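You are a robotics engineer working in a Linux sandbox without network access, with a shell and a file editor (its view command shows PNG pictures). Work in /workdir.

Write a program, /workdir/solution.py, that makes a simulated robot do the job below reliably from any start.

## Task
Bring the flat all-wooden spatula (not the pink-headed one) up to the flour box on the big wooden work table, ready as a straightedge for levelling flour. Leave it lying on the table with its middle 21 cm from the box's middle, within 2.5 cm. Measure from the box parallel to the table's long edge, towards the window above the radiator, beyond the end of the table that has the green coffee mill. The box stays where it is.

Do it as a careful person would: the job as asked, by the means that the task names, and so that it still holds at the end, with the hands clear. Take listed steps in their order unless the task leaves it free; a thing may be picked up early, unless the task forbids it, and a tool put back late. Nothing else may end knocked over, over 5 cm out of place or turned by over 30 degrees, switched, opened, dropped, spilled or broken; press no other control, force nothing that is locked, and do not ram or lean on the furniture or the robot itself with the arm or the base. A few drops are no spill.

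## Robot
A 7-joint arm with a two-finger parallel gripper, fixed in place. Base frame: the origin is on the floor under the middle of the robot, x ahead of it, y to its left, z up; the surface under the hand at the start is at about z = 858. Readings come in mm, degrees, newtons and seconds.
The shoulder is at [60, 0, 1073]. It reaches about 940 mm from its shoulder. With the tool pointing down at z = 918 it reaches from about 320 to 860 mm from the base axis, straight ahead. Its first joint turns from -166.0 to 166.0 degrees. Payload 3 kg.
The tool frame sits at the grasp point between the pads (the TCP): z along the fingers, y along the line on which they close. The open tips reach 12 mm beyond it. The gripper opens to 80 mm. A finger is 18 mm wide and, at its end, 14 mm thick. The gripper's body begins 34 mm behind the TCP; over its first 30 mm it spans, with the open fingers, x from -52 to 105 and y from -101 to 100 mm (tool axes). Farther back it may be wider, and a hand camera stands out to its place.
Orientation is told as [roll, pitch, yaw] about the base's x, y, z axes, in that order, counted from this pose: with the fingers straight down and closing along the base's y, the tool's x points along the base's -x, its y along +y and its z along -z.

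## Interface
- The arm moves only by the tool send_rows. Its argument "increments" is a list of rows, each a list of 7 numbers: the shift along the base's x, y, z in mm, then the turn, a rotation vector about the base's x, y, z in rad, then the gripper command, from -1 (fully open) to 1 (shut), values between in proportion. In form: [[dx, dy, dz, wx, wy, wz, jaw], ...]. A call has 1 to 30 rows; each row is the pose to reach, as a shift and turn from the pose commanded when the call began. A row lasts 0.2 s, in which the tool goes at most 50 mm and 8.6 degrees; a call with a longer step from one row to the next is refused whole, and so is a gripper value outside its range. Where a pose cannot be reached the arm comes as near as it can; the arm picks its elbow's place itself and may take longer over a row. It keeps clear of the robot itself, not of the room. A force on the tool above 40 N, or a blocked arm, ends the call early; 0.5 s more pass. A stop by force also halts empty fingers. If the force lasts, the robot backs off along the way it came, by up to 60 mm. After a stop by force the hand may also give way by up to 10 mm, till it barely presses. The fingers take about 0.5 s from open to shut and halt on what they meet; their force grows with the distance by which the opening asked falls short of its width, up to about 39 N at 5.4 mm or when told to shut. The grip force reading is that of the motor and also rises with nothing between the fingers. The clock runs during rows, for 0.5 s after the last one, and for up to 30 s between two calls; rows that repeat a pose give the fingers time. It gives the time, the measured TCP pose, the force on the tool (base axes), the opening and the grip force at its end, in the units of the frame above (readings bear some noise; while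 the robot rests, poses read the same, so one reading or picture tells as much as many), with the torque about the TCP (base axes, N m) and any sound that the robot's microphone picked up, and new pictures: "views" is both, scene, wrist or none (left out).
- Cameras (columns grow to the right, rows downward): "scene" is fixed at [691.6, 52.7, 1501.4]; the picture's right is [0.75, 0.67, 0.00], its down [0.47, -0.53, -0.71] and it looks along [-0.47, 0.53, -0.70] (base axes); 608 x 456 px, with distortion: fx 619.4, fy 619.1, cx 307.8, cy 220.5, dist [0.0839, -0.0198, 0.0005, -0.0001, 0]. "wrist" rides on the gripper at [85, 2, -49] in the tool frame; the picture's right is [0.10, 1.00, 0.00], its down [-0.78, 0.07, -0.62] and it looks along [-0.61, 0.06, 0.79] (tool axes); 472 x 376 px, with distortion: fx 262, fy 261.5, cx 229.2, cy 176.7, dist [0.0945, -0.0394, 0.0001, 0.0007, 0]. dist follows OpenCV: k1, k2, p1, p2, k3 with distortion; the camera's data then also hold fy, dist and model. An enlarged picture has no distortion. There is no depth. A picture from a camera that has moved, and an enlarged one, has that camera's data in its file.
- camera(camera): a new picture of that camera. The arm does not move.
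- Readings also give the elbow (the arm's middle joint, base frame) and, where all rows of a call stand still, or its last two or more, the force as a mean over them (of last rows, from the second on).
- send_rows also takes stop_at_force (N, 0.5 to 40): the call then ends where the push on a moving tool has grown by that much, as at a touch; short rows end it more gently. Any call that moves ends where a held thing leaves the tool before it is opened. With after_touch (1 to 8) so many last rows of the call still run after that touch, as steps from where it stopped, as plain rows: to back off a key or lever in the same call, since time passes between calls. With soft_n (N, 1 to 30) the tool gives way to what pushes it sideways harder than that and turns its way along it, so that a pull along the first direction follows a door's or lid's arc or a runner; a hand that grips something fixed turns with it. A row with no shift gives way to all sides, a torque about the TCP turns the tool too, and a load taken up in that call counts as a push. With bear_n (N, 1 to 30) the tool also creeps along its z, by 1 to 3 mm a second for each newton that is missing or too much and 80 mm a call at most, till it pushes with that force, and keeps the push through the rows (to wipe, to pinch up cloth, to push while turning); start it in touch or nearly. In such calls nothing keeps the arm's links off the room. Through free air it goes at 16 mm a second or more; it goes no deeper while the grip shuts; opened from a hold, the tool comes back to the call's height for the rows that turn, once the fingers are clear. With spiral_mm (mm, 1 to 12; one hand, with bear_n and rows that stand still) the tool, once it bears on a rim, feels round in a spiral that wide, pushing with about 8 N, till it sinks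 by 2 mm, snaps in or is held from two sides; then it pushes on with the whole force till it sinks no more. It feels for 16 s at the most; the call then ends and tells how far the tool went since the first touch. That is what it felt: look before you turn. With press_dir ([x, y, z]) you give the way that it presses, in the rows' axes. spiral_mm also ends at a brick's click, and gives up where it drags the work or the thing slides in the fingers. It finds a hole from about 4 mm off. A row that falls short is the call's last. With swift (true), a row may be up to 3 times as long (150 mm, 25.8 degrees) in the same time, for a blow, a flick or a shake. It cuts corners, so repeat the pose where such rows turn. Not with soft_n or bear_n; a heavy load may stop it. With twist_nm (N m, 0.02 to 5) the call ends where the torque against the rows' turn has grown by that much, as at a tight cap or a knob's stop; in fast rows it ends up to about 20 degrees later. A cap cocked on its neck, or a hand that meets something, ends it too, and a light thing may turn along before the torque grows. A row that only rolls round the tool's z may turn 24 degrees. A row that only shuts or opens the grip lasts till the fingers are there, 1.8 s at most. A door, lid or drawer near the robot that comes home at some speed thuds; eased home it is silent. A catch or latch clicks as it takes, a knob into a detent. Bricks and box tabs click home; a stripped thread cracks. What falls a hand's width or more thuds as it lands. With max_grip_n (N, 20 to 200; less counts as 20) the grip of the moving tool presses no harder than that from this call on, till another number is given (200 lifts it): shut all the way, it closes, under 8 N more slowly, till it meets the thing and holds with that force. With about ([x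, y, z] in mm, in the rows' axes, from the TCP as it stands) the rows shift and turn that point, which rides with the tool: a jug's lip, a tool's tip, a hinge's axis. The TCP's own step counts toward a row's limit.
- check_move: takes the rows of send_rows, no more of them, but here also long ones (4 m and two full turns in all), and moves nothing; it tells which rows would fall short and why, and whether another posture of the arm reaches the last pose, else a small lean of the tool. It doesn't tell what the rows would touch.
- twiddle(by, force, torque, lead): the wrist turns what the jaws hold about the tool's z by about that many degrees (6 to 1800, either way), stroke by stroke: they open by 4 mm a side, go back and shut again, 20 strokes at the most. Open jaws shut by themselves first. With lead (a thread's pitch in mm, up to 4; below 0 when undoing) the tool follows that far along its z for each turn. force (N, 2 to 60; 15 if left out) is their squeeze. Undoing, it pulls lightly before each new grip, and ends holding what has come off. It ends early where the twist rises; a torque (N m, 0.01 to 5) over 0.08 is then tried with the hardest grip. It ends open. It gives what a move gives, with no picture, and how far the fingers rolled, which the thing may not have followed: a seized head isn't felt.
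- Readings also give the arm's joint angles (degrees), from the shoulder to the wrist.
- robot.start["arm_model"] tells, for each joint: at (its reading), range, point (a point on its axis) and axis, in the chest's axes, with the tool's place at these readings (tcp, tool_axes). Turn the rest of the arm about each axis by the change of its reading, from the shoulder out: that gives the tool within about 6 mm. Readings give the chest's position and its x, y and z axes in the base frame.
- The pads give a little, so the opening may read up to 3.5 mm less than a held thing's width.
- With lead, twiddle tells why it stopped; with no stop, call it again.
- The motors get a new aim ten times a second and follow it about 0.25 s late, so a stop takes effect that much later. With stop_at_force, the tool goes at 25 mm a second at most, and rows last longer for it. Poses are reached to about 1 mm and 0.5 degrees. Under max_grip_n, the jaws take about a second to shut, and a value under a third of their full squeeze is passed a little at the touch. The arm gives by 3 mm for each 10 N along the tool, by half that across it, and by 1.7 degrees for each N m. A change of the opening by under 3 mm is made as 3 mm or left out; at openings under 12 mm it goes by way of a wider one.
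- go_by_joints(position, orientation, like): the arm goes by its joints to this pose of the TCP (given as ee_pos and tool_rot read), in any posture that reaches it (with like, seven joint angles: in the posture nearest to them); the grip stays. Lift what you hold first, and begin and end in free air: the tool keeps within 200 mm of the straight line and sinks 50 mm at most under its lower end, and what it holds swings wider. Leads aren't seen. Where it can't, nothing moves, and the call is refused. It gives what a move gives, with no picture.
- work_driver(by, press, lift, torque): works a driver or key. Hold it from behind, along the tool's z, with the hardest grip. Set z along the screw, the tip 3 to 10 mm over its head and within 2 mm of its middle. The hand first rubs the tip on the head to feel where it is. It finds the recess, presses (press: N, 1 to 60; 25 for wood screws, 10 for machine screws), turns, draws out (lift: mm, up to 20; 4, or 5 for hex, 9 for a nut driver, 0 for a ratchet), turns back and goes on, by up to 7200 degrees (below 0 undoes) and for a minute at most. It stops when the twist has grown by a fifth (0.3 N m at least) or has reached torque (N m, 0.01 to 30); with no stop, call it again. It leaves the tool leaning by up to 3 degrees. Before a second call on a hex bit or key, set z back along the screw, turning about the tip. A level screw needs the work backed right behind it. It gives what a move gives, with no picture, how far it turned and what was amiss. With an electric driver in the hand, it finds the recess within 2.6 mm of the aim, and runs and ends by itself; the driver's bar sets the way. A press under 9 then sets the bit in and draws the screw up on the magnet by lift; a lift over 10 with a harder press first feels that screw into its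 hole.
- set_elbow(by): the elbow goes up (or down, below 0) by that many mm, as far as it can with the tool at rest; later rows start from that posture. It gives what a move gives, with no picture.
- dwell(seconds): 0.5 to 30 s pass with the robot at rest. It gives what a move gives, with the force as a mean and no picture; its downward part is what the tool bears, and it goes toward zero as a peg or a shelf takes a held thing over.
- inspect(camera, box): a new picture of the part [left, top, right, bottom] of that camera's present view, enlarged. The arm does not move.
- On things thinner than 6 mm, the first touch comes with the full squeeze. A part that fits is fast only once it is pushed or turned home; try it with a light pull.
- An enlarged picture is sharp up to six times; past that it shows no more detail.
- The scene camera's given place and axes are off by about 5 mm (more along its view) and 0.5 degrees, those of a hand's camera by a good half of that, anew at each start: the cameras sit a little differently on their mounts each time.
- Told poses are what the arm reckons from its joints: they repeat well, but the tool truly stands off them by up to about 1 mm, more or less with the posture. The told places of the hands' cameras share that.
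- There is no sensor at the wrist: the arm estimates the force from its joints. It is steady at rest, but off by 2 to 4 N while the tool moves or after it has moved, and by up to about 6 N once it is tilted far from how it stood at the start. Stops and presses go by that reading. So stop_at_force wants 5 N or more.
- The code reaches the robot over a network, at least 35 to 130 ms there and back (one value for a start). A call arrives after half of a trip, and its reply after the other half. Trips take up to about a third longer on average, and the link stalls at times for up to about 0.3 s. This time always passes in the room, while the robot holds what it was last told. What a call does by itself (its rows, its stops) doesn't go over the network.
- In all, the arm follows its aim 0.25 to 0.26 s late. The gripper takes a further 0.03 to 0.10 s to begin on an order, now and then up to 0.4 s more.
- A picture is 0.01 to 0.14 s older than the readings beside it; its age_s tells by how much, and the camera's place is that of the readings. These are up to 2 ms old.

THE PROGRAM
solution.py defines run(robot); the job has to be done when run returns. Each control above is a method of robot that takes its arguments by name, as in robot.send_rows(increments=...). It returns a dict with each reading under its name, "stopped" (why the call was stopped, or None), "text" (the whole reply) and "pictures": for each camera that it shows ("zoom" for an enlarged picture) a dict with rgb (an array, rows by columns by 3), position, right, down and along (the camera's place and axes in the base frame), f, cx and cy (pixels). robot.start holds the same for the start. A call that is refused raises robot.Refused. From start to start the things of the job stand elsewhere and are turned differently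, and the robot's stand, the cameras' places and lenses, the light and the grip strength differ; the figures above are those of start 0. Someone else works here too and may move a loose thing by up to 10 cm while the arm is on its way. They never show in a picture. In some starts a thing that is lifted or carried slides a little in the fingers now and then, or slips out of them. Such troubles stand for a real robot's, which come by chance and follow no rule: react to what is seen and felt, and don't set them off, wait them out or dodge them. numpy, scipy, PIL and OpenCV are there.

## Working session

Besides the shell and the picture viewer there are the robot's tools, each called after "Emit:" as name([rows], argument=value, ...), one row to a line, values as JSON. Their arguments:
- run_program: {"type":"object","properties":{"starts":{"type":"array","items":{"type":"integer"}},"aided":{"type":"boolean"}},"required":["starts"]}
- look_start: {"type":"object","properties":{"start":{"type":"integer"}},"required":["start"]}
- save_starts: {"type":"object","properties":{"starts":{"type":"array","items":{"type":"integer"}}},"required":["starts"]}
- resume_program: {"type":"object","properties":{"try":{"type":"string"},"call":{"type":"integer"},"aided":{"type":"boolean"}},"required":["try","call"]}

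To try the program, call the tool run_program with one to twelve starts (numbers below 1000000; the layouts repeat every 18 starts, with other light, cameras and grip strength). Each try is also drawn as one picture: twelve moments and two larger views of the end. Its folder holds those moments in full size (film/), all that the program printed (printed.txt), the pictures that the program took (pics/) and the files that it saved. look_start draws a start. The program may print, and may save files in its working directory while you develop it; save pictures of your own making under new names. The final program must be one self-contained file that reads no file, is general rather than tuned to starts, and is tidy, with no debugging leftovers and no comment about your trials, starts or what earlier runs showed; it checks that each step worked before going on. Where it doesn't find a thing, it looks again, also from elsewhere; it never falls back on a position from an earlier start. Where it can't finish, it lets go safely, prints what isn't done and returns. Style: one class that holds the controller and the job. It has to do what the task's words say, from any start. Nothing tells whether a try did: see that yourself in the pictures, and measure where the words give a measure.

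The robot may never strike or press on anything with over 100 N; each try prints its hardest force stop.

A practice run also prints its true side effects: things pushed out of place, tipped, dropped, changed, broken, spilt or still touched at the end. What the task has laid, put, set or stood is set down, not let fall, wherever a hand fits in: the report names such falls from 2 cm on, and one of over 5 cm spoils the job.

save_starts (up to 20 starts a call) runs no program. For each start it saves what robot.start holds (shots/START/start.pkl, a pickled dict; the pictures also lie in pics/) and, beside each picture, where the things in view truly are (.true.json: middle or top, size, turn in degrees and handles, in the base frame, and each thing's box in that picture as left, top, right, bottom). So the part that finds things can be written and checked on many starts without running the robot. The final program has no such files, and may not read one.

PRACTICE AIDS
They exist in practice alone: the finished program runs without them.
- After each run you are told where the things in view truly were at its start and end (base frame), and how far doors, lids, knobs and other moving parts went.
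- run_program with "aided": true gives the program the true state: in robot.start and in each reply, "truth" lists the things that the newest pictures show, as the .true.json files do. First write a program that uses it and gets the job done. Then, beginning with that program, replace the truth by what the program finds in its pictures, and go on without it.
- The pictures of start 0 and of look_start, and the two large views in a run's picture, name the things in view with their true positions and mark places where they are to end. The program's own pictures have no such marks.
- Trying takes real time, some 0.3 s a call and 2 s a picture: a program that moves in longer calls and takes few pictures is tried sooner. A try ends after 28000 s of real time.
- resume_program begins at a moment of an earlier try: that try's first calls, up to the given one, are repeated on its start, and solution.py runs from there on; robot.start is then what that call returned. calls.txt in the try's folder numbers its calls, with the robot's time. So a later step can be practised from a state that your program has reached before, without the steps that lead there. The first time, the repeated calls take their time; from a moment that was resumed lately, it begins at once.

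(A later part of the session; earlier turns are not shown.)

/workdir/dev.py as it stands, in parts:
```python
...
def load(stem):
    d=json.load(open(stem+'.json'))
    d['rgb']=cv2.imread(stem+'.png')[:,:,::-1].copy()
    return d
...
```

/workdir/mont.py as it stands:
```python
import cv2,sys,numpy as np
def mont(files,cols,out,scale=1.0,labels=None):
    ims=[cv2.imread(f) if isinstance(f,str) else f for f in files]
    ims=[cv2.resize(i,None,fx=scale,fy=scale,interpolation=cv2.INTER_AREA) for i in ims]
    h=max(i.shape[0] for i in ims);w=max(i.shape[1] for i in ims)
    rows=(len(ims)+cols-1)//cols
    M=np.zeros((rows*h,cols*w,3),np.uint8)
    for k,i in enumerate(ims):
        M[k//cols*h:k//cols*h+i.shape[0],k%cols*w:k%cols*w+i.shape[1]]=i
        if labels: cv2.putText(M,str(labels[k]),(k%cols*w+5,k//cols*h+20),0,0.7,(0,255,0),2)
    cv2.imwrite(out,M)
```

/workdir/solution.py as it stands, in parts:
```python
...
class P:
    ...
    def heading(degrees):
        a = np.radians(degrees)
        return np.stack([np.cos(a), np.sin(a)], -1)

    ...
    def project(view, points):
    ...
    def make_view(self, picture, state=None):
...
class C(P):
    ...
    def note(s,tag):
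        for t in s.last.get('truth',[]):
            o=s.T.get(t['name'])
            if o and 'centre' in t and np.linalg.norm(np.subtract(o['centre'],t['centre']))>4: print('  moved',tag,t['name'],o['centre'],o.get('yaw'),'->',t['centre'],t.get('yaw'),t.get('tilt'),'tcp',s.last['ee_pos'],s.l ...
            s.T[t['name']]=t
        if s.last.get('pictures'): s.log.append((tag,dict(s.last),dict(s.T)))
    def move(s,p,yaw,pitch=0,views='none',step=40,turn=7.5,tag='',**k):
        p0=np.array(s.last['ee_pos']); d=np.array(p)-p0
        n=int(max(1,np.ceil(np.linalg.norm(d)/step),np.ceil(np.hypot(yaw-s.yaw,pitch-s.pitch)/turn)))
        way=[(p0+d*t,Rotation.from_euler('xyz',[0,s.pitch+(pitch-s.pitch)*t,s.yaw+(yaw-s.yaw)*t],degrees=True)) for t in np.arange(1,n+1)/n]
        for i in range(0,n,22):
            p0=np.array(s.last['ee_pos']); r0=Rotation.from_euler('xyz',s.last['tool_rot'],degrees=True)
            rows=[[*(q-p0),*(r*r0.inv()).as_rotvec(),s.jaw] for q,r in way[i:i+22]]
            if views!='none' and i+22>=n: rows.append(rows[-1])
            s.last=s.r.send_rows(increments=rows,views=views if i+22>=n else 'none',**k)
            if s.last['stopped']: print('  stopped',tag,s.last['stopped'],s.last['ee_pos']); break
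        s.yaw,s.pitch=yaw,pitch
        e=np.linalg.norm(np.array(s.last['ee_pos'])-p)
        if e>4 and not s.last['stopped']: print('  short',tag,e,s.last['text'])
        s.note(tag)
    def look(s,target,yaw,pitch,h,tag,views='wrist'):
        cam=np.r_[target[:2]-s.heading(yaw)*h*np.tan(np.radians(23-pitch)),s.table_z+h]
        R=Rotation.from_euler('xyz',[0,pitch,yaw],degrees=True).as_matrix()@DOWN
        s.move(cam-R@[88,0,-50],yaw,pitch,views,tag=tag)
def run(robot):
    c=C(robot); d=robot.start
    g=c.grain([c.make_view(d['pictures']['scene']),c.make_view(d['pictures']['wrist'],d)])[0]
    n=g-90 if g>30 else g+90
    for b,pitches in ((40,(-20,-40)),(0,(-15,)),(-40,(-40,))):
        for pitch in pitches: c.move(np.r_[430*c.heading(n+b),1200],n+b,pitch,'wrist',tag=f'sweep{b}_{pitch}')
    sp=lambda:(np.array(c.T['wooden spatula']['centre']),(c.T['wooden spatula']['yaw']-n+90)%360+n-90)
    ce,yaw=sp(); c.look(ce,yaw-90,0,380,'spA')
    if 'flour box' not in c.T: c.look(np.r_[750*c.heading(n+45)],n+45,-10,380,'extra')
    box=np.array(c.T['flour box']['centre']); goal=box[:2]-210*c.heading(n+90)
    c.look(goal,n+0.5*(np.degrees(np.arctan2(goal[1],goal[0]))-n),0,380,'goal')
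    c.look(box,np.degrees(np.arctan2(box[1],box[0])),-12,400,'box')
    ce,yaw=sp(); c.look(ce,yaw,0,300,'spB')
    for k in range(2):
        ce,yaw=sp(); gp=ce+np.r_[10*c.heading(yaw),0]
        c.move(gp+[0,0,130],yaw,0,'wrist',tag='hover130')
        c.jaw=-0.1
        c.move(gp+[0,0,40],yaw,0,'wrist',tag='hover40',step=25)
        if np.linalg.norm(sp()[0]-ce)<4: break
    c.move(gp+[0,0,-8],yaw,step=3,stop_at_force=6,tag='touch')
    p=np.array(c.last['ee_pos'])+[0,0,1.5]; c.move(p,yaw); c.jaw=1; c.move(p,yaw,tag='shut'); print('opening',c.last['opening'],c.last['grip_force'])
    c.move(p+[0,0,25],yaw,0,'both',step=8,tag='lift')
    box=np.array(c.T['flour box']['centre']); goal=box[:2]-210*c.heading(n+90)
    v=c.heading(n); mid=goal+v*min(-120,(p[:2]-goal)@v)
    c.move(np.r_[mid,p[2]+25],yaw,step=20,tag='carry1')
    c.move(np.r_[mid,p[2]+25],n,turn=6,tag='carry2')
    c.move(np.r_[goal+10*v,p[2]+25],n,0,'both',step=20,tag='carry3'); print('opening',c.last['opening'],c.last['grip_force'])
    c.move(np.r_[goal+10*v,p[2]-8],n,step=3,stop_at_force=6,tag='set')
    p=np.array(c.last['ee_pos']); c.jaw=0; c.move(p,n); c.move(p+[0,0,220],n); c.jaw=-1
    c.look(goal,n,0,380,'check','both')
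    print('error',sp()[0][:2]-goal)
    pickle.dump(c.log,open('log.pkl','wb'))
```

Emit:
run_program(starts=[0,1,2,3,4,5,6,7,8], aided=true)

```text
start 0: the program ran to its end; ended at 45 s after 21 calls; force stops 0; side effects: none; picture: runs/004_start0/film.png
truly, at the start (base frame, mm): wooden spatula middle [322.0, 462.0, 864.0], turned 80.0 degrees; work table top [780.0, 639.0, 858.0], turned 97.0 degrees; timer dial middle [553.0, 233.0, 909.0], turned to 0.0 degrees (shut 0.0, open 330.0); wind-up timer middle [553.0, 233.0, 878.0], turned -76.0 degrees; flour box middle [507.0, 781.0, 948.0], turned 97.0 degrees
truly, at the end (base frame, mm): wooden spatula middle [531.0, 573.0, 864.0], turned 6.0 degrees; work table top [780.0, 639.0, 858.0], turned 97.0 degrees; flour box middle [507.0, 781.0, 948.0], turned 97.0 degrees
truly, parts that move: timer dial turns from 0 (shut) to 330 (open) degrees: 0 at the start, 0 to 0 on the way, 0 at the end
  moved sweep0_-15 cheese cube [673.0, 80.0, 878.0] 151.0 -> [691.0, 112.0, 878.0] 151.0 0 tcp [427.2, 48.4, 1200.2] 79.9
  moved sweep0_-15 cheese cube [691.0, 112.0, 878.0] 151.0 -> [705.0, 62.0, 878.0] 151.0 0 tcp [427.2, 48.4, 1200.2] 79.9
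  moved sweep0_-15 cheese cube [705.0, 62.0, 878.0] 151.0 -> [723.0, 94.0, 878.0] 151.0 0 tcp [427.2, 48.4, 1200.2] 79.9
  stopped touch stopped in row 13: the force on the tool changed by as much as was asked; the commanded pose now lies on the row's line, as far along as the tool got [323.6, 471.4, 870.4]
opening 10.1 39.0
  moved lift wooden spatula [322.0, 462.0, 864.0] 80.0 -> [322.0, 462.0, 889.0] 80.0 1 tcp [323.7, 471.1, 896.8] 10.1
  moved carry1 wooden spatula [322.0, 462.0, 889.0] 80.0 -> [313.0, 539.0, 889.0] 80.0 1 tcp [314.9, 548.5, 897.1] 10.1
  moved carry2 wooden spatula [313.0, 539.0, 889.0] 80.0 -> [305.0, 546.0, 889.0] 7.0 1 tcp [314.9, 547.3, 896.5] 10.1
  moved carry3 wooden spatula [305.0, 546.0, 889.0] 7.0 -> [531.0, 572.0, 889.0] 6.0 1 tcp [541.1, 573.1, 897.0] 10.1
opening 10.1 38.8
  stopped set stopped in row 12: the force on the tool changed by as much as was asked; the commanded pose now lies on the row's line, as far along as the tool got [540.6, 573.6, 871.7]
  moved set wooden spatula [531.0, 572.0, 889.0] 6.0 -> [531.0, 573.0, 864.0] 6.0 2 tcp [540.6, 573.6, 871.7] 10.1
error [0.22732511 0.65008969]

start 1: the program ran to its end; ended at 48 s after 22 calls; force stops 0; side effects: none; picture: runs/004_start1/film.png
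truly, at the start (base frame, mm): wooden spatula middle [497.0, 128.0, 858.0], turned 89.0 degrees; work table top [842.0, 497.0, 852.0], turned 88.0 degrees; timer dial middle [641.0, 127.0, 903.0], turned to 0.0 degrees (shut 0.0, open 330.0); wind-up timer middle [641.0, 127.0, 872.0], turned -149.0 degrees; cheese cube middle [647.0, -42.0, 872.0], turned 101.0 degrees; cheese cube middle [683.0, -35.0, 872.0], turned 101.0 degrees; cheese cube middle [654.0, -78.0, 872.0], turned 101.0 degrees; saucer middle [669.0, -56.0, 864.0], turned -33.0 degrees; cheese cube middle [690.0, -71.0, 872.0], turned 101.0 degrees; stewed apple piece middle [407.0, -169.0, 868.0], turned 97.0 degrees
truly, at the end (base frame, mm): wooden spatula middle [564.0, 504.0, 858.0], turned -3.0 degrees; work table top [842.0, 497.0, 852.0], turned 88.0 degrees; flour box middle [573.0, 714.0, 942.0], turned 88.0 degrees; silicone spatula middle [335.0, 731.0, 859.0], turned 91.0 degrees
truly, parts that move: timer dial turns from 0 (shut) to 330 (open) degrees: 0 at the start, 0 to 0 on the way, 0 at the end; mill paddle turns from 0 (shut) to 360 (open) degrees: -0 at the start, -0 to -0 on the way, -0 at the end; food mill crank turns from 0 (shut) to 360 (open) degrees: -0 at the start, -0 to -0 on the way, -0 at the end
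1.0 -> [683.0, -35.0, 872.0] 101.0 0 tcp [497.7, 137.8, 866.2] 44.0
  moved  cheese cube [683.0, -35.0, 872.0] 101.0 -> [654.0, -78.0, 872.0] 101.0 0 tcp [497.7, 137.8, 866.2] 44.0
  moved  stewed apple piece [389.0, -206.0, 866.0] 103.0 -> [407.0, -169.0, 868.0] 97.0 11 tcp [497.7, 137.8, 866.2] 44.0
  moved  stewed apple piece [407.0, -169.0, 868.0] 97.0 -> [424.0, -212.0, 868.0] 97.0 10 tcp [497.7, 137.8, 866.2] 44.0
  moved  stewed apple piece [424.0, -212.0, 868.0] 97.0 -> [389.0, -206.0, 866.0] 103.0 14 tcp [497.7, 137.8, 866.2] 44.0
  moved shut cheese cube [654.0, -78.0, 872.0] 101.0 -> [647.0, -42.0, 872.0] 101.0 0 tcp [497.6, 137.8, 866.2] 10.1
  moved shut cheese cube [647.0, -42.0, 872.0] 101.0 -> [683.0, -35.0, 872.0] 101.0 0 tcp [497.6, 137.8, 866.2] 10.1
  moved shut cheese cube [683.0, -35.0, 872.0] 101.0 -> [654.0, -78.0, 872.0] 101.0 0 tcp [497.6, 137.8, 866.2] 10.1
  moved shut stewed apple piece [389.0, -206.0, 866.0] 103.0 -> [407.0, -169.0, 868.0] 97.0 11 tcp [497.6, 137.8, 866.2] 10.1
  moved shut stewed apple piece [407.0, -169.0, 868.0] 97.0 -> [424.0, -212.0, 868.0] 97.0 10 tcp [497.6, 137.8, 866.2] 10.1
  moved shut stewed apple piece [424.0, -212.0, 868.0] 97.0 -> [389.0, -206.0, 866.0] 103.0 14 tcp [497.6, 137.8, 866.2] 10.1
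opening 10.1 24.1
  moved lift wooden spatula [497.0, 128.0, 858.0] 89.0 -> [497.0, 128.0, 884.0] 89.0 1 tcp [496.9, 137.7, 891.8] 10.1
  moved lift stewed apple piece [389.0, -206.0, 866.0] 103.0 -> [407.0, -169.0, 868.0] 97.0 11 tcp [496.9, 137.7, 891.8] 10.1
  moved lift stewed apple piece [407.0, -169.0, 868.0] 97.0 -> [424.0, -212.0, 868.0] 97.0 10 tcp [496.9, 137.7, 891.8] 10.1
  moved lift stewed apple piece [424.0, -212.0, 868.0] 97.0 -> [389.0, -206.0, 866.0] 103.0 14 tcp [496.9, 137.7, 891.8] 10.1
  moved carry1 wooden spatula [497.0, 128.0, 884.0] 89.0 -> [444.0, 499.0, 882.0] 89.0 1 tcp [444.2, 509.0, 890.3] 10.1
  moved carry2 wooden spatula [444.0, 499.0, 882.0] 89.0 -> [434.0, 510.0, 883.0] -3.0 1 tcp [444.0, 510.1, 891.0] 10.1
  moved carry3 wooden spatula [434.0, 510.0, 883.0] -3.0 -> [564.0, 504.0, 884.0] -3.0 1 tcp [574.0, 503.4, 891.8] 10.1
opening 10.1 23.9
  stopped set stopped in row 12: the force on the tool changed by as much as was asked; the commanded pose now lies on the row's line, as far along as the tool got [574.0, 504.0, 866.2]
  moved set wooden spatula [564.0, 504.0, 884.0] -3.0 -> [564.0, 504.0, 858.0] -3.0 1 tcp [574.0, 504.0, 866.2] 10.1
error [ 0.16007135 -0.19987347]

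start 2: the program ran to its end; ended at 46 s after 21 calls; force stops 0; side effects: none; picture: runs/004_start2/film.png
truly, at the start (base frame, mm): wooden spatula middle [689.0, 213.0, 859.0], turned 131.0 degrees; work table top [812.0, 475.0, 853.0], turned 142.0 degrees; silicone spatula middle [131.0, 338.0, 859.0], turned 130.0 degrees; flour box middle [472.0, 617.0, 943.0], turned 142.0 degrees; walnut middle [258.0, 715.0, 872.0], turned 14.0 degrees; orange half middle [-6.0, 536.0, 871.0], turned 107.0 degrees
truly, at the end (base frame, mm): wooden spatula middle [638.0, 489.0, 859.0], turned 52.0 degrees; work table top [812.0, 475.0, 853.0], turned 142.0 degrees; flour box middle [472.0, 617.0, 943.0], turned 142.0 degrees
truly, parts that move: timer dial turns from 0 (shut) to 330 (open) degrees: 0 at the start, 0 to 0 on the way, 0 at the end; mill paddle turns from 0 (shut) to 360 (open) degrees: -0 at the start, -0 to -0 on the way, -0 at the end
  moved sweep40_-20 orange half [-6.0, 536.0, 871.0] 107.0 -> [-114.0, 592.0, 871.0] 142.0 0 tcp [-15.5, 429.7, 1200.2] 80.0
  moved sweep40_-20 orange half [-114.0, 592.0, 871.0] 142.0 -> [30.0, 635.0, 871.0] 112.0 0 tcp [-15.5, 429.7, 1200.2] 80.0
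  moved sweep40_-20 orange half [30.0, 635.0, 871.0] 112.0 -> [-52.0, 671.0, 871.0] 142.0 0 tcp [-15.5, 429.7, 1200.2] 80.0
  moved sweep40_-40 orange half [-52.0, 671.0, 871.0] 142.0 -> [-6.0, 536.0, 871.0] 107.0 0 tcp [-14.5, 429.4, 1200.5] 80.0
  moved sweep40_-40 orange half [-6.0, 536.0, 871.0] 107.0 -> [-114.0, 592.0, 871.0] 142.0 0 tcp [-14.5, 429.4, 1200.5] 80.0
  moved sweep40_-40 orange half [-114.0, 592.0, 871.0] 142.0 -> [30.0, 635.0, 871.0] 112.0 0 tcp [-14.5, 429.4, 1200.5] 80.0
  moved sweep40_-40 orange half [30.0, 635.0, 871.0] 112.0 -> [-52.0, 671.0, 871.0] 142.0 0 tcp [-14.5, 429.4, 1200.5] 80.0
  stopped touch stopped in row 13: the force on the tool changed by as much as was asked; the commanded pose now lies on the row's line, as far along as the tool got [682.5, 220.0, 865.2]
opening 10.2 30.7
  moved lift wooden spatula [689.0, 214.0, 859.0] 131.0 -> [688.0, 213.0, 884.0] 131.0 1 tcp [682.0, 219.3, 891.6] 10.2
  moved carry1 wooden spatula [688.0, 213.0, 884.0] 131.0 -> [530.0, 337.0, 884.0] 131.0 1 tcp [524.8, 343.2, 891.5] 10.2
  moved carry2 wooden spatula [530.0, 337.0, 884.0] 131.0 -> [520.0, 337.0, 884.0] 52.0 1 tcp [524.7, 343.6, 891.9] 10.2
  moved carry3 wooden spatula [520.0, 337.0, 884.0] 52.0 -> [639.0, 488.0, 884.0] 52.0 0 tcp [643.5, 495.3, 891.9] 10.2
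opening 10.2 31.5
  stopped set stopped in row 12: the force on the tool changed by as much as was asked; the commanded pose now lies on the row's line, as far along as the tool got [643.6, 495.8, 866.3]
  moved set wooden spatula [639.0, 488.0, 884.0] 52.0 -> [639.0, 489.0, 859.0] 52.0 1 tcp [643.6, 495.8, 866.3] 10.2
error [0.51774174 1.28890982]

start 3: the program ran to its end; ended at 41 s after 21 calls; force stops 0; side effects: none; picture: runs/004_start3/film.png
truly, at the start (base frame, mm): wooden spatula middle [417.0, 380.0, 869.0], turned 82.0 degrees; timer dial middle [574.0, 60.0, 914.0], turned to 0.0 degrees (shut 0.0, open 330.0); wind-up timer middle [574.0, 60.0, 883.0], turned -54.0 degrees; stewed apple bowl middle [397.0, -221.0, 889.0], turned 103.0 degrees; stewed apple piece middle [378.0, -233.0, 877.0], turned 109.0 degrees
truly, at the end (base frame, mm): wooden spatula middle [500.0, 379.0, 869.0], turned -7.0 degrees; work table top [856.0, 430.0, 863.0], turned 85.0 degrees; flour box middle [577.0, 572.0, 953.0], turned 85.0 degrees; timer dial middle [574.0, 60.0, 914.0], turned to 0.0 degrees (shut 0.0, open 330.0); wind-up timer middle [574.0, 60.0, 883.0], turned -54.0 degrees
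truly, parts that move: timer dial turns from 0 (shut) to 330 (open) degrees: 0 at the start, 0 to 0 on the way, 0 at the end; food mill crank turns from 0 (shut) to 360 (open) degrees: -0 at the start, -0 to -0 on the way, -0 at the end; mill paddle turns from 0 (shut) to 360 (open) degrees: -0 at the start, -0 to -0 on the way, -0 at the end
  moved sweep0_-15 stewed apple piece [378.0, -233.0, 877.0] 109.0 -> [392.0, -195.0, 879.0] 104.0 11 tcp [428.1, -37.3, 1200.0] 80.1
  moved sweep0_-15 stewed apple piece [392.0, -195.0, 879.0] 104.0 -> [414.0, -235.0, 879.0] 103.0 10 tcp [428.1, -37.3, 1200.0] 80.1
  moved sweep0_-15 stewed apple piece [414.0, -235.0, 879.0] 103.0 -> [378.0, -233.0, 877.0] 109.0 14 tcp [428.1, -37.3, 1200.0] 80.1
  moved sweep0_-15 cheese cube [638.0, -149.0, 883.0] 131.0 -> [665.0, -124.0, 883.0] 131.0 0 tcp [428.1, -37.3, 1200.0] 80.1
  moved sweep0_-15 cheese cube [665.0, -124.0, 883.0] 131.0 -> [662.0, -176.0, 883.0] 131.0 0 tcp [428.1, -37.3, 1200.0] 80.1
  moved sweep0_-15 cheese cube [662.0, -176.0, 883.0] 131.0 -> [690.0, -152.0, 883.0] 131.0 0 tcp [428.1, -37.3, 1200.0] 80.1
  moved sweep-40_-40 stewed apple piece [378.0, -233.0, 877.0] 109.0 -> [414.0, -235.0, 879.0] 103.0 10 tcp [304.5, -303.3, 1199.9] 80.1
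  stopped touch stopped in row 14: the force on the tool changed by as much as was asked; the commanded pose now lies on the row's line, as far along as the tool got [418.7, 389.9, 875.8]
opening 10.2 22.6
  moved lift wooden spatula [417.0, 380.0, 869.0] 82.0 -> [418.0, 380.0, 894.0] 82.0 0 tcp [419.2, 389.5, 902.7] 10.2
  moved carry1 wooden spatula [418.0, 380.0, 894.0] 82.0 -> [416.0, 365.0, 894.0] 82.0 0 tcp [417.3, 375.0, 902.3] 10.2
  moved carry2 wooden spatula [416.0, 365.0, 894.0] 82.0 -> [407.0, 376.0, 894.0] -5.0 0 tcp [417.5, 375.3, 902.1] 10.2
  stopped carry3 stopped in row 7: the held thing left the tool; the commanded pose is now the measured one [541.7, 364.3, 902.6]
  moved carry3 wooden spatula [407.0, 376.0, 894.0] -5.0 -> [497.0, 373.0, 869.0] -8.0 20 tcp [541.7, 364.3, 902.6] 0.0
opening 0.0 16.5
  stopped set stopped in row 10: the force on the tool changed by as much as was asked; the commanded pose now lies on the row's line, as far along as the tool got [555.0, 362.9, 887.2]
  moved  wooden spatula [500.0, 373.0, 869.0] -8.0 -> [500.0, 379.0, 869.0] -7.0 0 tcp [554.9, 363.1, 886.2] 39.9
error [-58.69729402  16.2008866 ]

start 4: the program ran to its end; ended at 46 s after 21 calls; force stops 0; side effects: none; picture: runs/004_start4/film.png
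truly, at the start (base frame, mm): wooden spatula middle [361.0, 537.0, 870.0], turned 95.0 degrees; work table top [856.0, 416.0, 864.0], turned 84.0 degrees; timer dial middle [568.0, 55.0, 914.0], turned to 0.0 degrees (shut 0.0, open 330.0); wind-up timer middle [568.0, 55.0, 884.0], turned -135.0 degrees; cheese cube middle [625.0, -77.0, 884.0], turned 44.0 degrees; cheese cube middle [598.0, -102.0, 884.0], turned 44.0 degrees; saucer middle [624.0, -103.0, 876.0], turned -90.0 degrees; cheese cube middle [650.0, -103.0, 884.0], turned 44.0 degrees; cheese cube middle [624.0, -129.0, 884.0], turned 44.0 degrees; cheese dish middle [917.0, -53.0, 890.0], turned 84.0 degrees
truly, at the end (base frame, mm): wooden spatula middle [351.0, 462.0, 870.0], turned 95.0 degrees; work table top [856.0, 416.0, 864.0], turned 84.0 degrees; flour box middle [595.0, 580.0, 954.0], turned 84.0 degrees; timer dial middle [568.0, 55.0, 914.0], turned to 0.0 degrees (shut 0.0, open 330.0); wind-up timer middle [568.0, 55.0, 884.0], turned -135.0 degrees
truly, parts that move: timer dial turns from 0 (shut) to 330 (open) degrees: 0 at the start, 0 to 0 on the way, 0 at the end; mill paddle turns from 0 (shut) to 360 (open) degrees: -0 at the start, -0 to -0 on the way, -0 at the end; food mill crank turns from 0 (shut) to 360 (open) degrees: -0 at the start, -0 to -0 on the way, -0 at the end
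  moved start cheese cube [625.0, -77.0, 884.0] 44.0 -> [598.0, -102.0, 884.0] 44.0 0 tcp [518.4, 9.9, 1073.0] 80.0
  moved start cheese cube [598.0, -102.0, 884.0] 44.0 -> [650.0, -103.0, 884.0] 44.0 0 tcp [518.4, 9.9, 1073.0] 80.0
  moved start cheese cube [650.0, -103.0, 884.0] 44.0 -> [624.0, -129.0, 884.0] 44.0 0 tcp [518.4, 9.9, 1073.0] 80.0
  moved sweep0_-15 cheese cube [624.0, -129.0, 884.0] 44.0 -> [598.0, -102.0, 884.0] 44.0 0 tcp [427.9, -45.3, 1199.6] 80.0
  moved sweep0_-15 cheese cube [598.0, -102.0, 884.0] 44.0 -> [625.0, -77.0, 884.0] 44.0 0 tcp [427.9, -45.3, 1199.6] 80.0
  moved sweep0_-15 cheese cube [625.0, -77.0, 884.0] 44.0 -> [624.0, -129.0, 884.0] 44.0 0 tcp [427.9, -45.3, 1199.6] 80.0
  moved sweep0_-15 stewed apple piece [351.0, -216.0, 879.0] 86.0 -> [365.0, -253.0, 879.0] 84.0 10 tcp [427.9, -45.3, 1199.6] 80.0
  moved sweep0_-15 cheese cube [624.0, -129.0, 884.0] 44.0 -> [650.0, -103.0, 884.0] 44.0 0 tcp [427.9, -45.3, 1199.6] 80.0
  stopped touch stopped in row 13: the force on the tool changed by as much as was asked; the commanded pose now lies on the row's line, as far along as the tool got [360.0, 547.0, 876.5]
opening 10.1 35.7
  moved lift wooden spatula [361.0, 537.0, 870.0] 95.0 -> [361.0, 538.0, 896.0] 95.0 0 tcp [360.3, 547.2, 904.2] 10.1
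  stopped carry1 stopped in row 6: the held thing left the tool; the commanded pose is now the measured one [348.1, 435.8, 903.1]
  moved carry1 wooden spatula [361.0, 538.0, 896.0] 95.0 -> [351.0, 462.0, 870.0] 95.0 0 tcp [348.1, 435.8, 903.1] 0.0
  moved carry3 cheese cube [650.0, -103.0, 884.0] 44.0 -> [625.0, -77.0, 884.0] 44.0 0 tcp [583.1, 369.4, 902.9] 0.0
opening 0.0 26.7
  stopped set stopped in row 11: the force on the tool changed by as much as was asked; the commanded pose now lies on the row's line, as far along as the tool got [582.9, 370.2, 876.3]
error [-222.04902271   90.84959803]

start 5: the program ran to its end; ended at 44 s after 21 calls; force stops 0; side effects: none; picture: runs/004_start5/film.png
truly, at the start (base frame, mm): wooden spatula middle [516.0, 469.0, 865.0], turned 95.0 degrees; work table top [802.0, 542.0, 859.0], turned 96.0 degrees
truly, at the end (base frame, mm): wooden spatula middle [616.0, 512.0, 865.0], turned 6.0 degrees; work table top [802.0, 542.0, 859.0], turned 96.0 degrees; flour box middle [594.0, 721.0, 949.0], turned 96.0 degrees; timer dial middle [637.0, 222.0, 909.0], turned to 0.0 degrees (shut 0.0, open 330.0); wind-up timer middle [637.0, 222.0, 879.0], turned -55.0 degrees
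truly, parts that move: timer dial turns from 0 (shut) to 330 (open) degrees: 0 at the start, 0 to 0 on the way, 0 at the end; food mill crank turns from 0 (shut) to 360 (open) degrees: -0 at the start, -0 to -0 on the way, -0 at the end
  moved sweep0_-15 cheese cube [679.0, -23.0, 879.0] 143.0 -> [701.0, 6.0, 879.0] 143.0 0 tcp [427.5, 44.3, 1199.4] 80.0
  moved sweep0_-15 cheese cube [701.0, 6.0, 879.0] 143.0 -> [709.0, -45.0, 879.0] 143.0 0 tcp [427.5, 44.3, 1199.4] 80.0
  moved sweep0_-15 cheese cube [709.0, -45.0, 879.0] 143.0 -> [731.0, -16.0, 879.0] 143.0 0 tcp [427.5, 44.3, 1199.4] 80.0
  stopped touch stopped in row 14: the force on the tool changed by as much as was asked; the commanded pose now lies on the row's line, as far along as the tool got [514.9, 478.8, 871.6]
opening 10.2 21.7
  moved lift wooden spatula [516.0, 469.0, 865.0] 95.0 -> [516.0, 469.0, 889.0] 95.0 1 tcp [514.7, 479.0, 898.3] 10.2
  moved carry1 wooden spatula [516.0, 469.0, 889.0] 95.0 -> [498.0, 490.0, 889.0] 95.0 0 tcp [497.1, 499.1, 897.7] 10.2
  moved carry2 wooden spatula [498.0, 490.0, 889.0] 95.0 -> [487.0, 499.0, 889.0] 6.0 1 tcp [496.2, 500.6, 898.0] 10.2
  moved carry3 wooden spatula [487.0, 499.0, 889.0] 6.0 -> [617.0, 511.0, 889.0] 6.0 1 tcp [626.2, 512.1, 898.1] 10.2
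opening 10.2 20.7
  stopped set stopped in row 11: the force on the tool changed by as much as was asked; the commanded pose now lies on the row's line, as far along as the tool got [625.9, 513.2, 873.6]
  moved set wooden spatula [617.0, 511.0, 889.0] 6.0 -> [616.0, 512.0, 865.0] 6.0 1 tcp [625.9, 513.2, 873.6] 10.2
error [ 0.04902271 -0.15040197]

start 6: the program ran to its end; ended at 48 s after 22 calls; force stops 0; side effects: none; picture: runs/004_start6/film.png
truly, at the start (base frame, mm): wooden spatula middle [273.0, 486.0, 875.0], turned 86.0 degrees; work table top [803.0, 477.0, 869.0], turned 91.0 degrees; timer dial middle [515.0, 93.0, 919.0], turned to 0.0 degrees (shut 0.0, open 330.0); wind-up timer middle [515.0, 93.0, 889.0], turned -111.0 degrees; cheese cube middle [643.0, -50.0, 888.0], turned 112.0 degrees; cheese cube middle [608.0, -64.0, 888.0], turned 112.0 degrees; saucer middle [633.0, -74.0, 881.0], turned -21.0 degrees; food mill crank middle [945.0, 286.0, 1101.0], turned to -0.0 degrees (shut 0.0, open 360.0); cheese cube middle [656.0, -84.0, 888.0], turned 112.0 degrees; cheese cube middle [622.0, -98.0, 888.0], turned 112.0 degrees
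truly, at the end (base frame, mm): wooden spatula middle [569.0, 508.0, 875.0], turned 0.0 degrees; work table top [803.0, 477.0, 869.0], turned 91.0 degrees; flour box middle [567.0, 718.0, 959.0], turned 91.0 degrees
truly, parts that move: timer dial turns from 0 (shut) to 330 (open) degrees: 0 at the start, 0 to 0 on the way, 0 at the end; food mill crank turns from 0 (shut) to 360 (open) degrees: -0 at the start, -0 to -0 on the way, -0 at the end; mill paddle turns from 0 (shut) to 360 (open) degrees: -0 at the start, -0 to -0 on the way, -0 at the end
50.0, 888.0] 112.0 -> [608.0, -64.0, 888.0] 112.0 0 tcp [509.1, 232.7, 1162.5] 79.9
  moved start cheese cube [608.0, -64.0, 888.0] 112.0 -> [656.0, -84.0, 888.0] 112.0 0 tcp [509.1, 232.7, 1162.5] 79.9
  moved start cheese cube [656.0, -84.0, 888.0] 112.0 -> [622.0, -98.0, 888.0] 112.0 0 tcp [509.1, 232.7, 1162.5] 79.9
  moved sweep0_-15 cheese cube [622.0, -98.0, 888.0] 112.0 -> [608.0, -64.0, 888.0] 112.0 0 tcp [430.0, 3.9, 1200.9] 79.9
  moved sweep0_-15 cheese cube [608.0, -64.0, 888.0] 112.0 -> [622.0, -98.0, 888.0] 112.0 0 tcp [430.0, 3.9, 1200.9] 79.9
  moved sweep0_-15 cheese cube [622.0, -98.0, 888.0] 112.0 -> [643.0, -50.0, 888.0] 112.0 0 tcp [430.0, 3.9, 1200.9] 79.9
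  moved sweep0_-15 cheese cube [643.0, -50.0, 888.0] 112.0 -> [656.0, -84.0, 888.0] 112.0 0 tcp [430.0, 3.9, 1200.9] 79.9
  moved sweep0_-15 stewed apple piece [408.0, -243.0, 884.0] 48.0 -> [369.0, -254.0, 883.0] 54.0 14 tcp [430.0, 3.9, 1200.9] 79.9
  moved sweep0_-15 stewed apple piece [369.0, -254.0, 883.0] 54.0 -> [388.0, -284.0, 884.0] 47.0 10 tcp [430.0, 3.9, 1200.9] 79.9
  moved sweep-40_-40 stewed apple piece [388.0, -284.0, 884.0] 47.0 -> [369.0, -254.0, 883.0] 54.0 14 tcp [331.7, -272.8, 1199.6] 79.9
  moved sweep-40_-40 stewed apple piece [369.0, -254.0, 883.0] 54.0 -> [388.0, -284.0, 884.0] 47.0 10 tcp [331.7, -272.8, 1199.6] 79.9
  moved sweep-40_-40 stewed apple piece [388.0, -284.0, 884.0] 47.0 -> [408.0, -243.0, 884.0] 48.0 11 tcp [331.7, -272.8, 1199.6] 79.9
  stopped touch stopped in row 14: the force on the tool changed by as much as was asked; the commanded pose now lies on the row's line, as far along as the tool got [274.6, 495.6, 881.5]
opening 9.9 44.0
  moved lift wooden spatula [274.0, 486.0, 875.0] 86.0 -> [273.0, 486.0, 900.0] 86.0 1 tcp [274.2, 495.6, 908.2] 9.9
  moved carry1 wooden spatula [273.0, 486.0, 900.0] 86.0 -> [274.0, 495.0, 900.0] 86.0 1 tcp [274.3, 504.5, 908.0] 9.9
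  moved carry2 wooden spatula [274.0, 495.0, 900.0] 86.0 -> [265.0, 506.0, 899.0] 1.0 1 tcp [275.4, 506.0, 907.6] 9.9
  moved carry3 wooden spatula [265.0, 506.0, 899.0] 1.0 -> [568.0, 508.0, 900.0] 0.0 1 tcp [577.9, 508.3, 908.5] 9.9
opening 9.9 43.8
  stopped set stopped in row 12: the force on the tool changed by as much as was asked; the commanded pose now lies on the row's line, as far along as the tool got [579.3, 508.0, 883.0]
  moved set wooden spatula [568.0, 508.0, 900.0] 0.0 -> [569.0, 508.0, 875.0] 0.0 2 tcp [579.3, 508.0, 883.0] 9.9
error [ 0.16742755 -0.00799616]

start 7: the program crashed; ended at 6 s after 2 calls; force stops 0; side effects: none; picture: runs/004_start7/film.png
truly, at the start (base frame, mm): wooden spatula middle [452.0, 330.0, 869.0], turned 171.0 degrees; work table top [541.0, 755.0, 863.0], turned 175.0 degrees; flour box middle [150.0, 721.0, 953.0], turned 175.0 degrees; silicone spatula middle [93.0, 276.0, 869.0], turned 166.0 degrees
truly, at the end (base frame, mm): wooden spatula middle [452.0, 330.0, 869.0], turned 171.0 degrees; orange half middle [-133.0, 336.0, 881.0], turned 173.0 degrees; orange half middle [-161.0, 438.0, 881.0], turned 173.0 degrees; orange half middle [-285.0, 485.0, 881.0], turned -170.0 degrees; silicone spatula middle [93.0, 276.0, 869.0], turned 166.0 degrees; orange half middle [-344.0, 347.0, 881.0], turned 153.0 degrees; cherry middle [-253.0, 608.0, 877.0], turned 170.0 degrees; ramekin middle [-237.0, 620.0, 884.0], turned 126.0 degrees; cherry middle [-222.0, 631.0, 877.0], turned -176.0 degrees; cherry middle [-248.0, 635.0, 877.0], turned -73.0 degrees; cream jug middle [-363.0, 628.0, 913.0], turned -95.0 degrees; walnut middle [-62.0, 710.0, 882.0], turned -10.0 degrees
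  short sweep40_-20 131.11103997560465 time_s: 5.8
ee_pos: [-120.8, 380.4, 1176.3]
tool_rot: [-0.3, -15.2, 96.0]
ft_force: [0.9, 1.4, 0.0]
moment: [-0.3, 0.28, 0.06]
opening: 80.1
grip_force: 0.0
joint angles: [161.7, -42.1, -34.4, 137.7, -33.9, 69.1, 46.2]
elbow: [228.0, -5.9, 1353.0]
out of reach, approached as far as the arm can: row 14 (row 14: the arm would meet the robot's body; short by 32.0 mm and 7.0 degrees)
joints allow a turn about the tool's z of: [0.0, -250.0]
chest position: [-0.1, 0.3, 1072.9]
chest axes: [[1.0, 0.0001, 0.0], [-0.0001, 1.0, 0.0], [0.0, 0.0, 1.0]]
  moved sweep40_-20 orange half [-133.0, 336.0, 881.0] 173.0 -> [-161.0, 438.0, 881.0] 173.0 0 tcp [-120.8, 380.4, 1176.3] 80.1
  moved sweep40_-20 orange half [-161.0, 438.0, 881.0] 173.0 -> [-285.0, 485.0, 881.0] -170.0 0 tcp [-120.8, 380.4, 1176.3] 80.1
  moved sweep40_-20 orange half [-285.0, 485.0, 881.0] -170.0 -> [-344.0, 347.0, 881.0] 153.0 0 tcp [-120.8, 380.4, 1176.3] 80.1
  moved sweep40_-20 cherry [-253.0, 608.0, 877.0] 170.0 -> [-222.0, 631.0, 877.0] -176.0 0 tcp [-120.8, 380.4, 1176.3] 80.1
  moved sweep40_-20 cherry [-222.0, 631.0, 877.0] -176.0 -> [-248.0, 635.0, 877.0] -73.0 0 tcp [-120.8, 380.4, 1176.3] 80.1
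Traceback (most recent call last):
  File "solution.py", line 191, in run
    for pitch in pitches: c.move(np.r_[430*c.heading(n+b),1200],n+b,pitch,'wrist',tag=f'sweep{b}_{pitch}')
                          ~~~~~~^^^^^^^^^^^^^^^^^^^^^^^^^^^^^^^^^^^^^^^^^^^^^^^^^^^^^^^^^^^^^^^^^^^^^^^^^^
  File "solution.py", line 176, in move
    s.last=s.r.send_rows(increments=rows,views=views if i+22>=n else 'none',**k)
           ~~~~~~~~~~~~~^^^^^^^^^^^^^^^^^^^^^^^^^^^^^^^^^^^^^^^^^^^^^^^^^^^^^^^^
Refused: row 1 steps farther than a row can; nothing moved

start 8: the program crashed; ended at 16 s after 6 calls; force stops 0; side effects: none; picture: runs/004_start8/film.png
truly, at the start (base frame, mm): wooden spatula middle [359.0, 408.0, 872.0], turned 74.0 degrees; work table top [801.0, 557.0, 866.0], turned 91.0 degrees; silicone spatula middle [278.0, 747.0, 872.0], turned 77.0 degrees
truly, at the end (base frame, mm): wooden spatula middle [359.0, 408.0, 872.0], turned 74.0 degrees; work table top [801.0, 557.0, 866.0], turned 91.0 degrees; wind-up timer middle [611.0, 236.0, 886.0], turned -94.0 degrees
truly, parts that move: timer dial turns from 0 (shut) to 330 (open) degrees: 0 at the start, 0 to 0 on the way, 0 at the end
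  moved sweep0_-15 stewed apple piece [422.0, -91.0, 881.0] 104.0 -> [409.0, -129.0, 880.0] 110.0 14 tcp [429.7, 7.5, 1200.0] 79.9
  moved sweep0_-15 stewed apple piece [409.0, -129.0, 880.0] 110.0 -> [444.0, -131.0, 881.0] 103.0 10 tcp [429.7, 7.5, 1200.0] 79.9
  moved sweep0_-15 cheese cube [628.0, -28.0, 885.0] 75.0 -> [619.0, -63.0, 885.0] 75.0 0 tcp [429.7, 7.5, 1200.0] 79.9
  moved sweep0_-15 cheese cube [619.0, -63.0, 885.0] 75.0 -> [664.0, -37.0, 885.0] 75.0 0 tcp [429.7, 7.5, 1200.0] 79.9
  moved sweep0_-15 cheese cube [664.0, -37.0, 885.0] 75.0 -> [654.0, -73.0, 885.0] 75.0 0 tcp [429.7, 7.5, 1200.0] 79.9
Traceback (most recent call last):
  File "solution.py", line 195, in run
    box=np.array(c.T['flour box']['centre']); goal=box[:2]-210*c.heading(n+90)
                 ~~~^^^^^^^^^^^^^
KeyError: 'flour box'
```

```bash
cd /workdir; python3 -c "
import pickle,numpy as np
from mont import *
for i in (0,2):
  L=pickle.load(open(f'runs/004_start{i}/log.pkl','rb'))
  for tag,d,T in L: print(i,tag,np.round(d['ee_pos']),np.round(d['tool_rot']),np.round(d['joint angles']))
ims=[];lab=[]
for i,tags in ((1,'sweep40_-20 sweep40_-40 sweep-40_-40 spA goal box spB hover130 hover40 check'),(2,'sweep40_-40 sweep-40_-40')):
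  for tag,d,T in pickle.load(open(f'runs/004_start{i}/log.pkl','rb')):
    if tag in tags.split(): ims.append(d['pictures']['wrist']['rgb'][::-1,::-1,::-1].copy());lab.append(f'{i} {tag}')
mont(ims,4,'pics/m.png',0.9,lab)
"
```

```text
0 start [ 287.  440. 1138.] [0. 0. 0.] [ 61. -11.   1. 121.   0.  70.  62.]
0 sweep40_-20 [ 295.  313. 1200.] [  0. -20.  46.] [ 66. -44.  -9. 144. -12.  59.  16.]
0 sweep40_-40 [ 296.  311. 1200.] [ -0. -40.  47.] [ 61. -53.  -6. 158. -18.  36.  20.]
0 sweep0_-15 [ 427.   48. 1200.] [  0. -15.   6.] [ 38. -48. -22. 142. -21.  70.  19.]
0 sweep-40_-40 [ 359. -237. 1200.] [ -0. -40. -33.] [  4. -67. -34. 156. -51.  52.  32.]
0 spA [ 250.  475. 1188.] [ -0.   0. -10.] [ 32. -11.  33. 112.   6.  78.  73.]
0 goal [ 466.  539. 1188.] [ 0. -0. 27.] [ 32.  25.  30.  70. -12.  88.  32.]
0 box [ 406.  627. 1228.] [  0. -12.  57.] [ 38.  28.  35.  65. -18.  80.  12.]
0 spB [ 315.  423. 1107.] [ 0. -0. 80.] [ 22. -13.  34. 125.   8.  66. -28.]
0 hover130 [324. 472. 994.] [ 0.  0. 80.] [ 23.   5.  38. 125.  -4.  51. -16.]
0 hover40 [323. 472. 904.] [ 0. -0. 80.] [ 26.  16.  35. 129. -14.  39.  -9.]
0 lift [324. 471. 897.] [ 0. -0. 80.] [ 26.  17.  34. 129. -15.  38.  -8.]
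0 carry3 [541. 573. 897.] [-0. -0.  6.] [ 40.  48.  14.  73. -12.  60.  50.]
0 check [ 459.  564. 1189.] [-0. -0.  7.] [44. 28. 17. 63. -8. 90. 52.]
2 start [ 304.  378. 1146.] [0. 0. 0.] [ 56. -20.   1. 128.   0.  71.  57.]
2 sweep40_-20 [ -16.  430. 1200.] [ -0. -20.  92.] [ 89. -35.  10. 138.   4.  56.   4.]
2 sweep40_-40 [ -14.  429. 1200.] [ -0. -40.  92.] [ 89. -43.  11. 153.   5.  29.   4.]
2 sweep0_-15 [ 265.  339. 1200.] [  0. -15.  52.] [ 64. -39.  -3. 140.  -5.  64.  10.]
2 sweep-40_-40 [ 420.   90. 1200.] [ -0. -40.  12.] [ 31. -59. -15. 160. -27.  40.  21.]
2 spA [ 634.  165. 1188.] [-0.  0. 41.] [ 52.   8. -38.  93.   5.  80. -28.]
2 goal [ 585.  436. 1188.] [ 0.  0. 44.] [ 60.  27. -29.  67.  13.  89. -11.]
2 box [ 361.  471. 1228.] [  0. -12.  53.] [ 82.  -9. -22. 108.  -5.  68.   8.]
2 spB [ 715.  183. 1108.] [ -0.   0. 131.] [  46.   28.  -40.   81.   18.   77. -125.]
2 hover130 [682. 221. 989.] [  0.   0. 131.] [  52.   29.  -38.   98.   20.   60. -123.]
2 hover40 [682. 221. 898.] [  0.  -0. 131.] [  50.   36.  -34.  100.   25.   52. -127.]
2 lift [682. 219. 892.] [  0.  -0. 131.] [  50.   37.  -34.  101.   26.   51. -127.]
2 carry3 [644. 495. 892.] [-0.  0. 52.] [ 63.  58. -38.  65.  34.  67. -26.]
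2 check [ 593.  430. 1188.] [-0. -0. 52.] [ 70.  33. -48.  65.  24.  91. -24.]
```

View /workdir/pics/m.png

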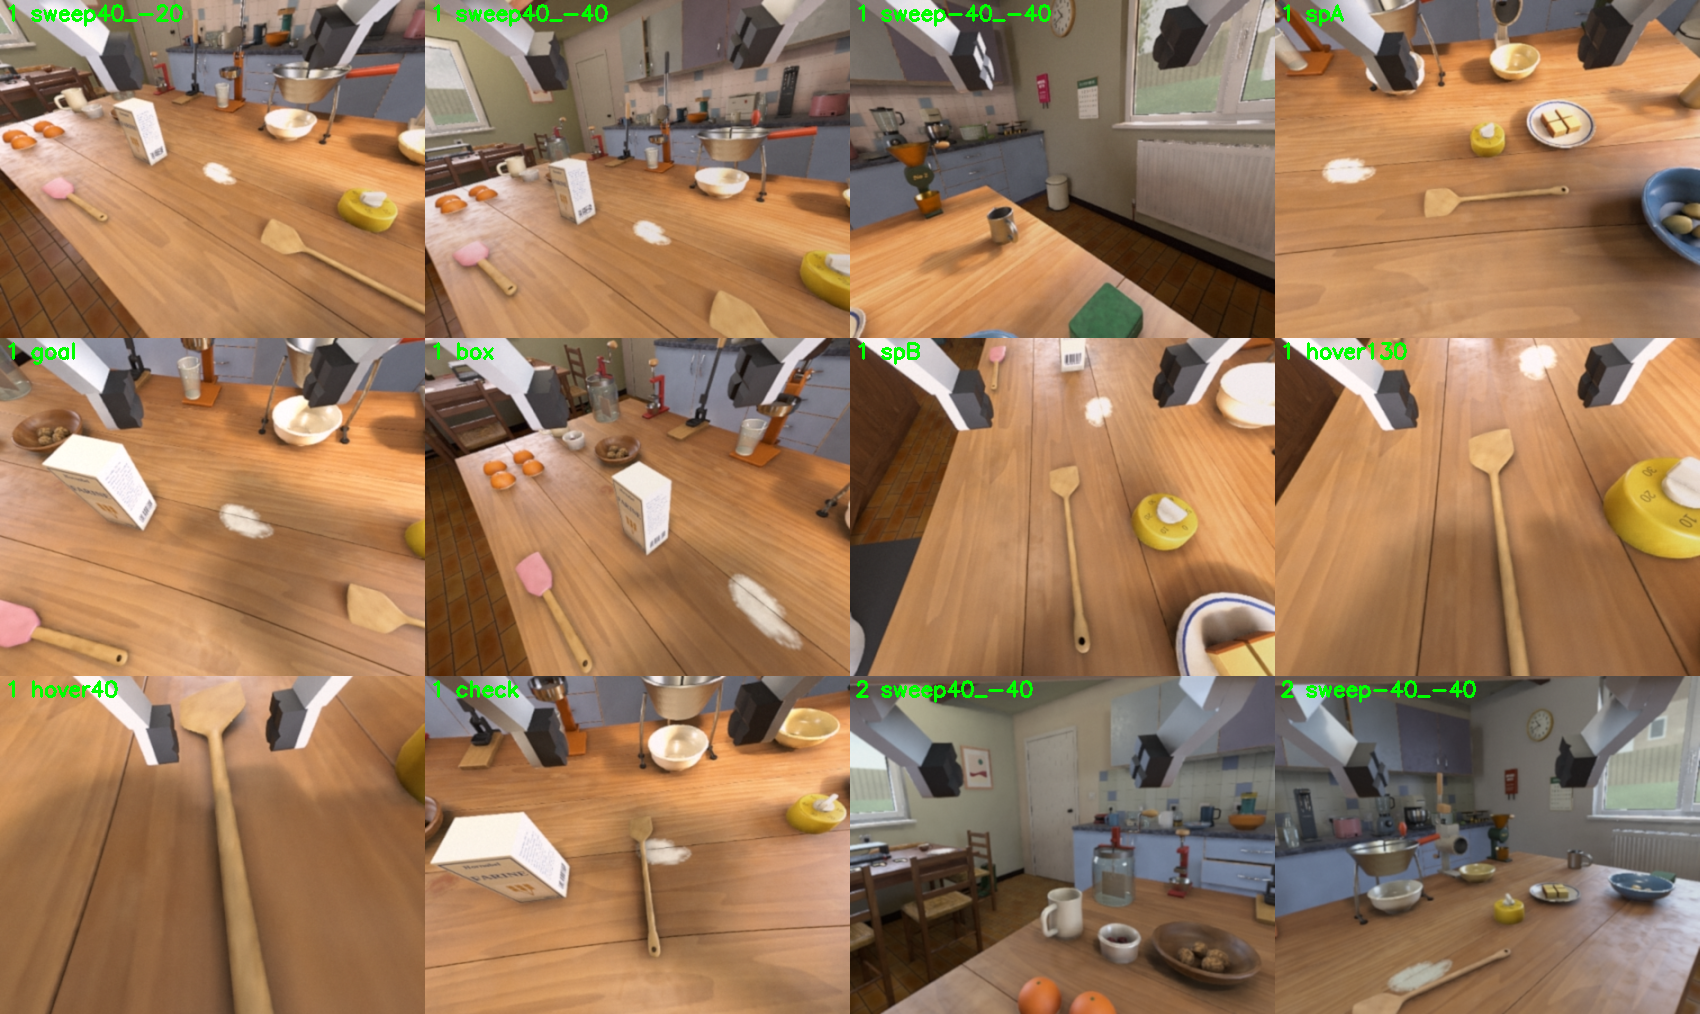

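```bash
cd /workdir; python3 - <<'E'
s=open('solution.py').read()
s=s.replace("if o and 'centre' in t and","if o and t['name'] in ('wooden spatula','flour box','wind-up timer','silicone spatula','saucer','walnut bowl') and not (t['name']=='wooden spatula' and tag[:3] in ('lif','car','set')) and")
s=s.replace("print('  stopped',tag,s.last['stopped'],s.last['ee_pos']); break","(tag in ('touch','set') or print('  stopped',tag,s.last['stopped'][:50],s.last['ee_pos'])); break")
s=s.replace("""        s.move(cam-R@[88,0,-50],yaw,pitch,views,tag=tag)
""","""        s.go(cam-R@[88,0,-50],yaw,pitch,tag,views)
    def go(s,p,yaw,pitch,tag,views='wrist'):
        b=float(np.degrees(np.arctan2(p[1],p[0]-60)))
        try: s.last=s.r.go_by_joints(position=list(p),orientation=[0,pitch,(yaw+180)%360-180],like=[b,0,0,110,0,70,b-yaw])
        except s.r.Refused as e: print('  refused',tag,p,yaw,e); return
        s.yaw,s.pitch=yaw,pitch
        if s.last['stopped']: print(tag,s.last['stopped'])
        s.move(p,yaw,pitch,views,tag=tag)
""")
a=s.index("    for b,pitches in"); b=s.index("    sp=lambda")
s=s[:a]+"""    if d['ee_pos'][2]<1150: c.move([*d['ee_pos'][:2],1150],0)
    for b,pitch in ((-65,-38),(0,-15),(65,-38)):
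        c.go(np.r_[480*c.heading(n),1200],n+b,pitch,f'pan{b}')
        if b:
            v=c.make_view(c.last['pictures']['wrist']); 
            for nm,bb in (('rad',b*82/65),):
                uv=c.project(v,v.position+np.r_[1000*c.heading(n+bb),-200]); w=0.45*v.focal[0]
                z=robot.inspect(camera='wrist',box=[int(max(0,uv[0]-w)),int(max(0,uv[1]-w*.8)),int(min(472,uv[0]+w)),int(min(376,uv[1]+w*.8))])
                c.log.append((f'{nm}{b}',dict(c.last,pictures=z['pictures']),dict(c.T)))
"""+s[b:]
s=s.replace("""    if 'flour box' not in c.T: c.look(np.r_[750*c.heading(n+45)],n+45,-10,380,'extra')""","""    for r in (800,950):
        if 'flour box' not in c.T: c.look(np.r_[r*c.heading(n+50)],n+50,-10,380,'extra')""")
s=s.replace("c.look(ce,yaw,0,300,'spB')","c.look(ce,yaw,0,330,'spB','both')").replace("'wrist',tag='hover","'both',tag='hover")
s=s.replace("print('opening',c.last['opening'],c.last['grip_force'])","print('held',c.last['opening'],np.round(sp()[0]-c.last['ee_pos']),c.T['wooden spatula']['tilt'],round(sp()[1]-c.yaw),end=' ')")
s=s.replace("pickle.dump(c.log,","pickle.dump(c.log+[('n',{},n)],")
open('solution.py','w').write(s)
E
cp solution.py collect.py
```

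```text
(no output)
```

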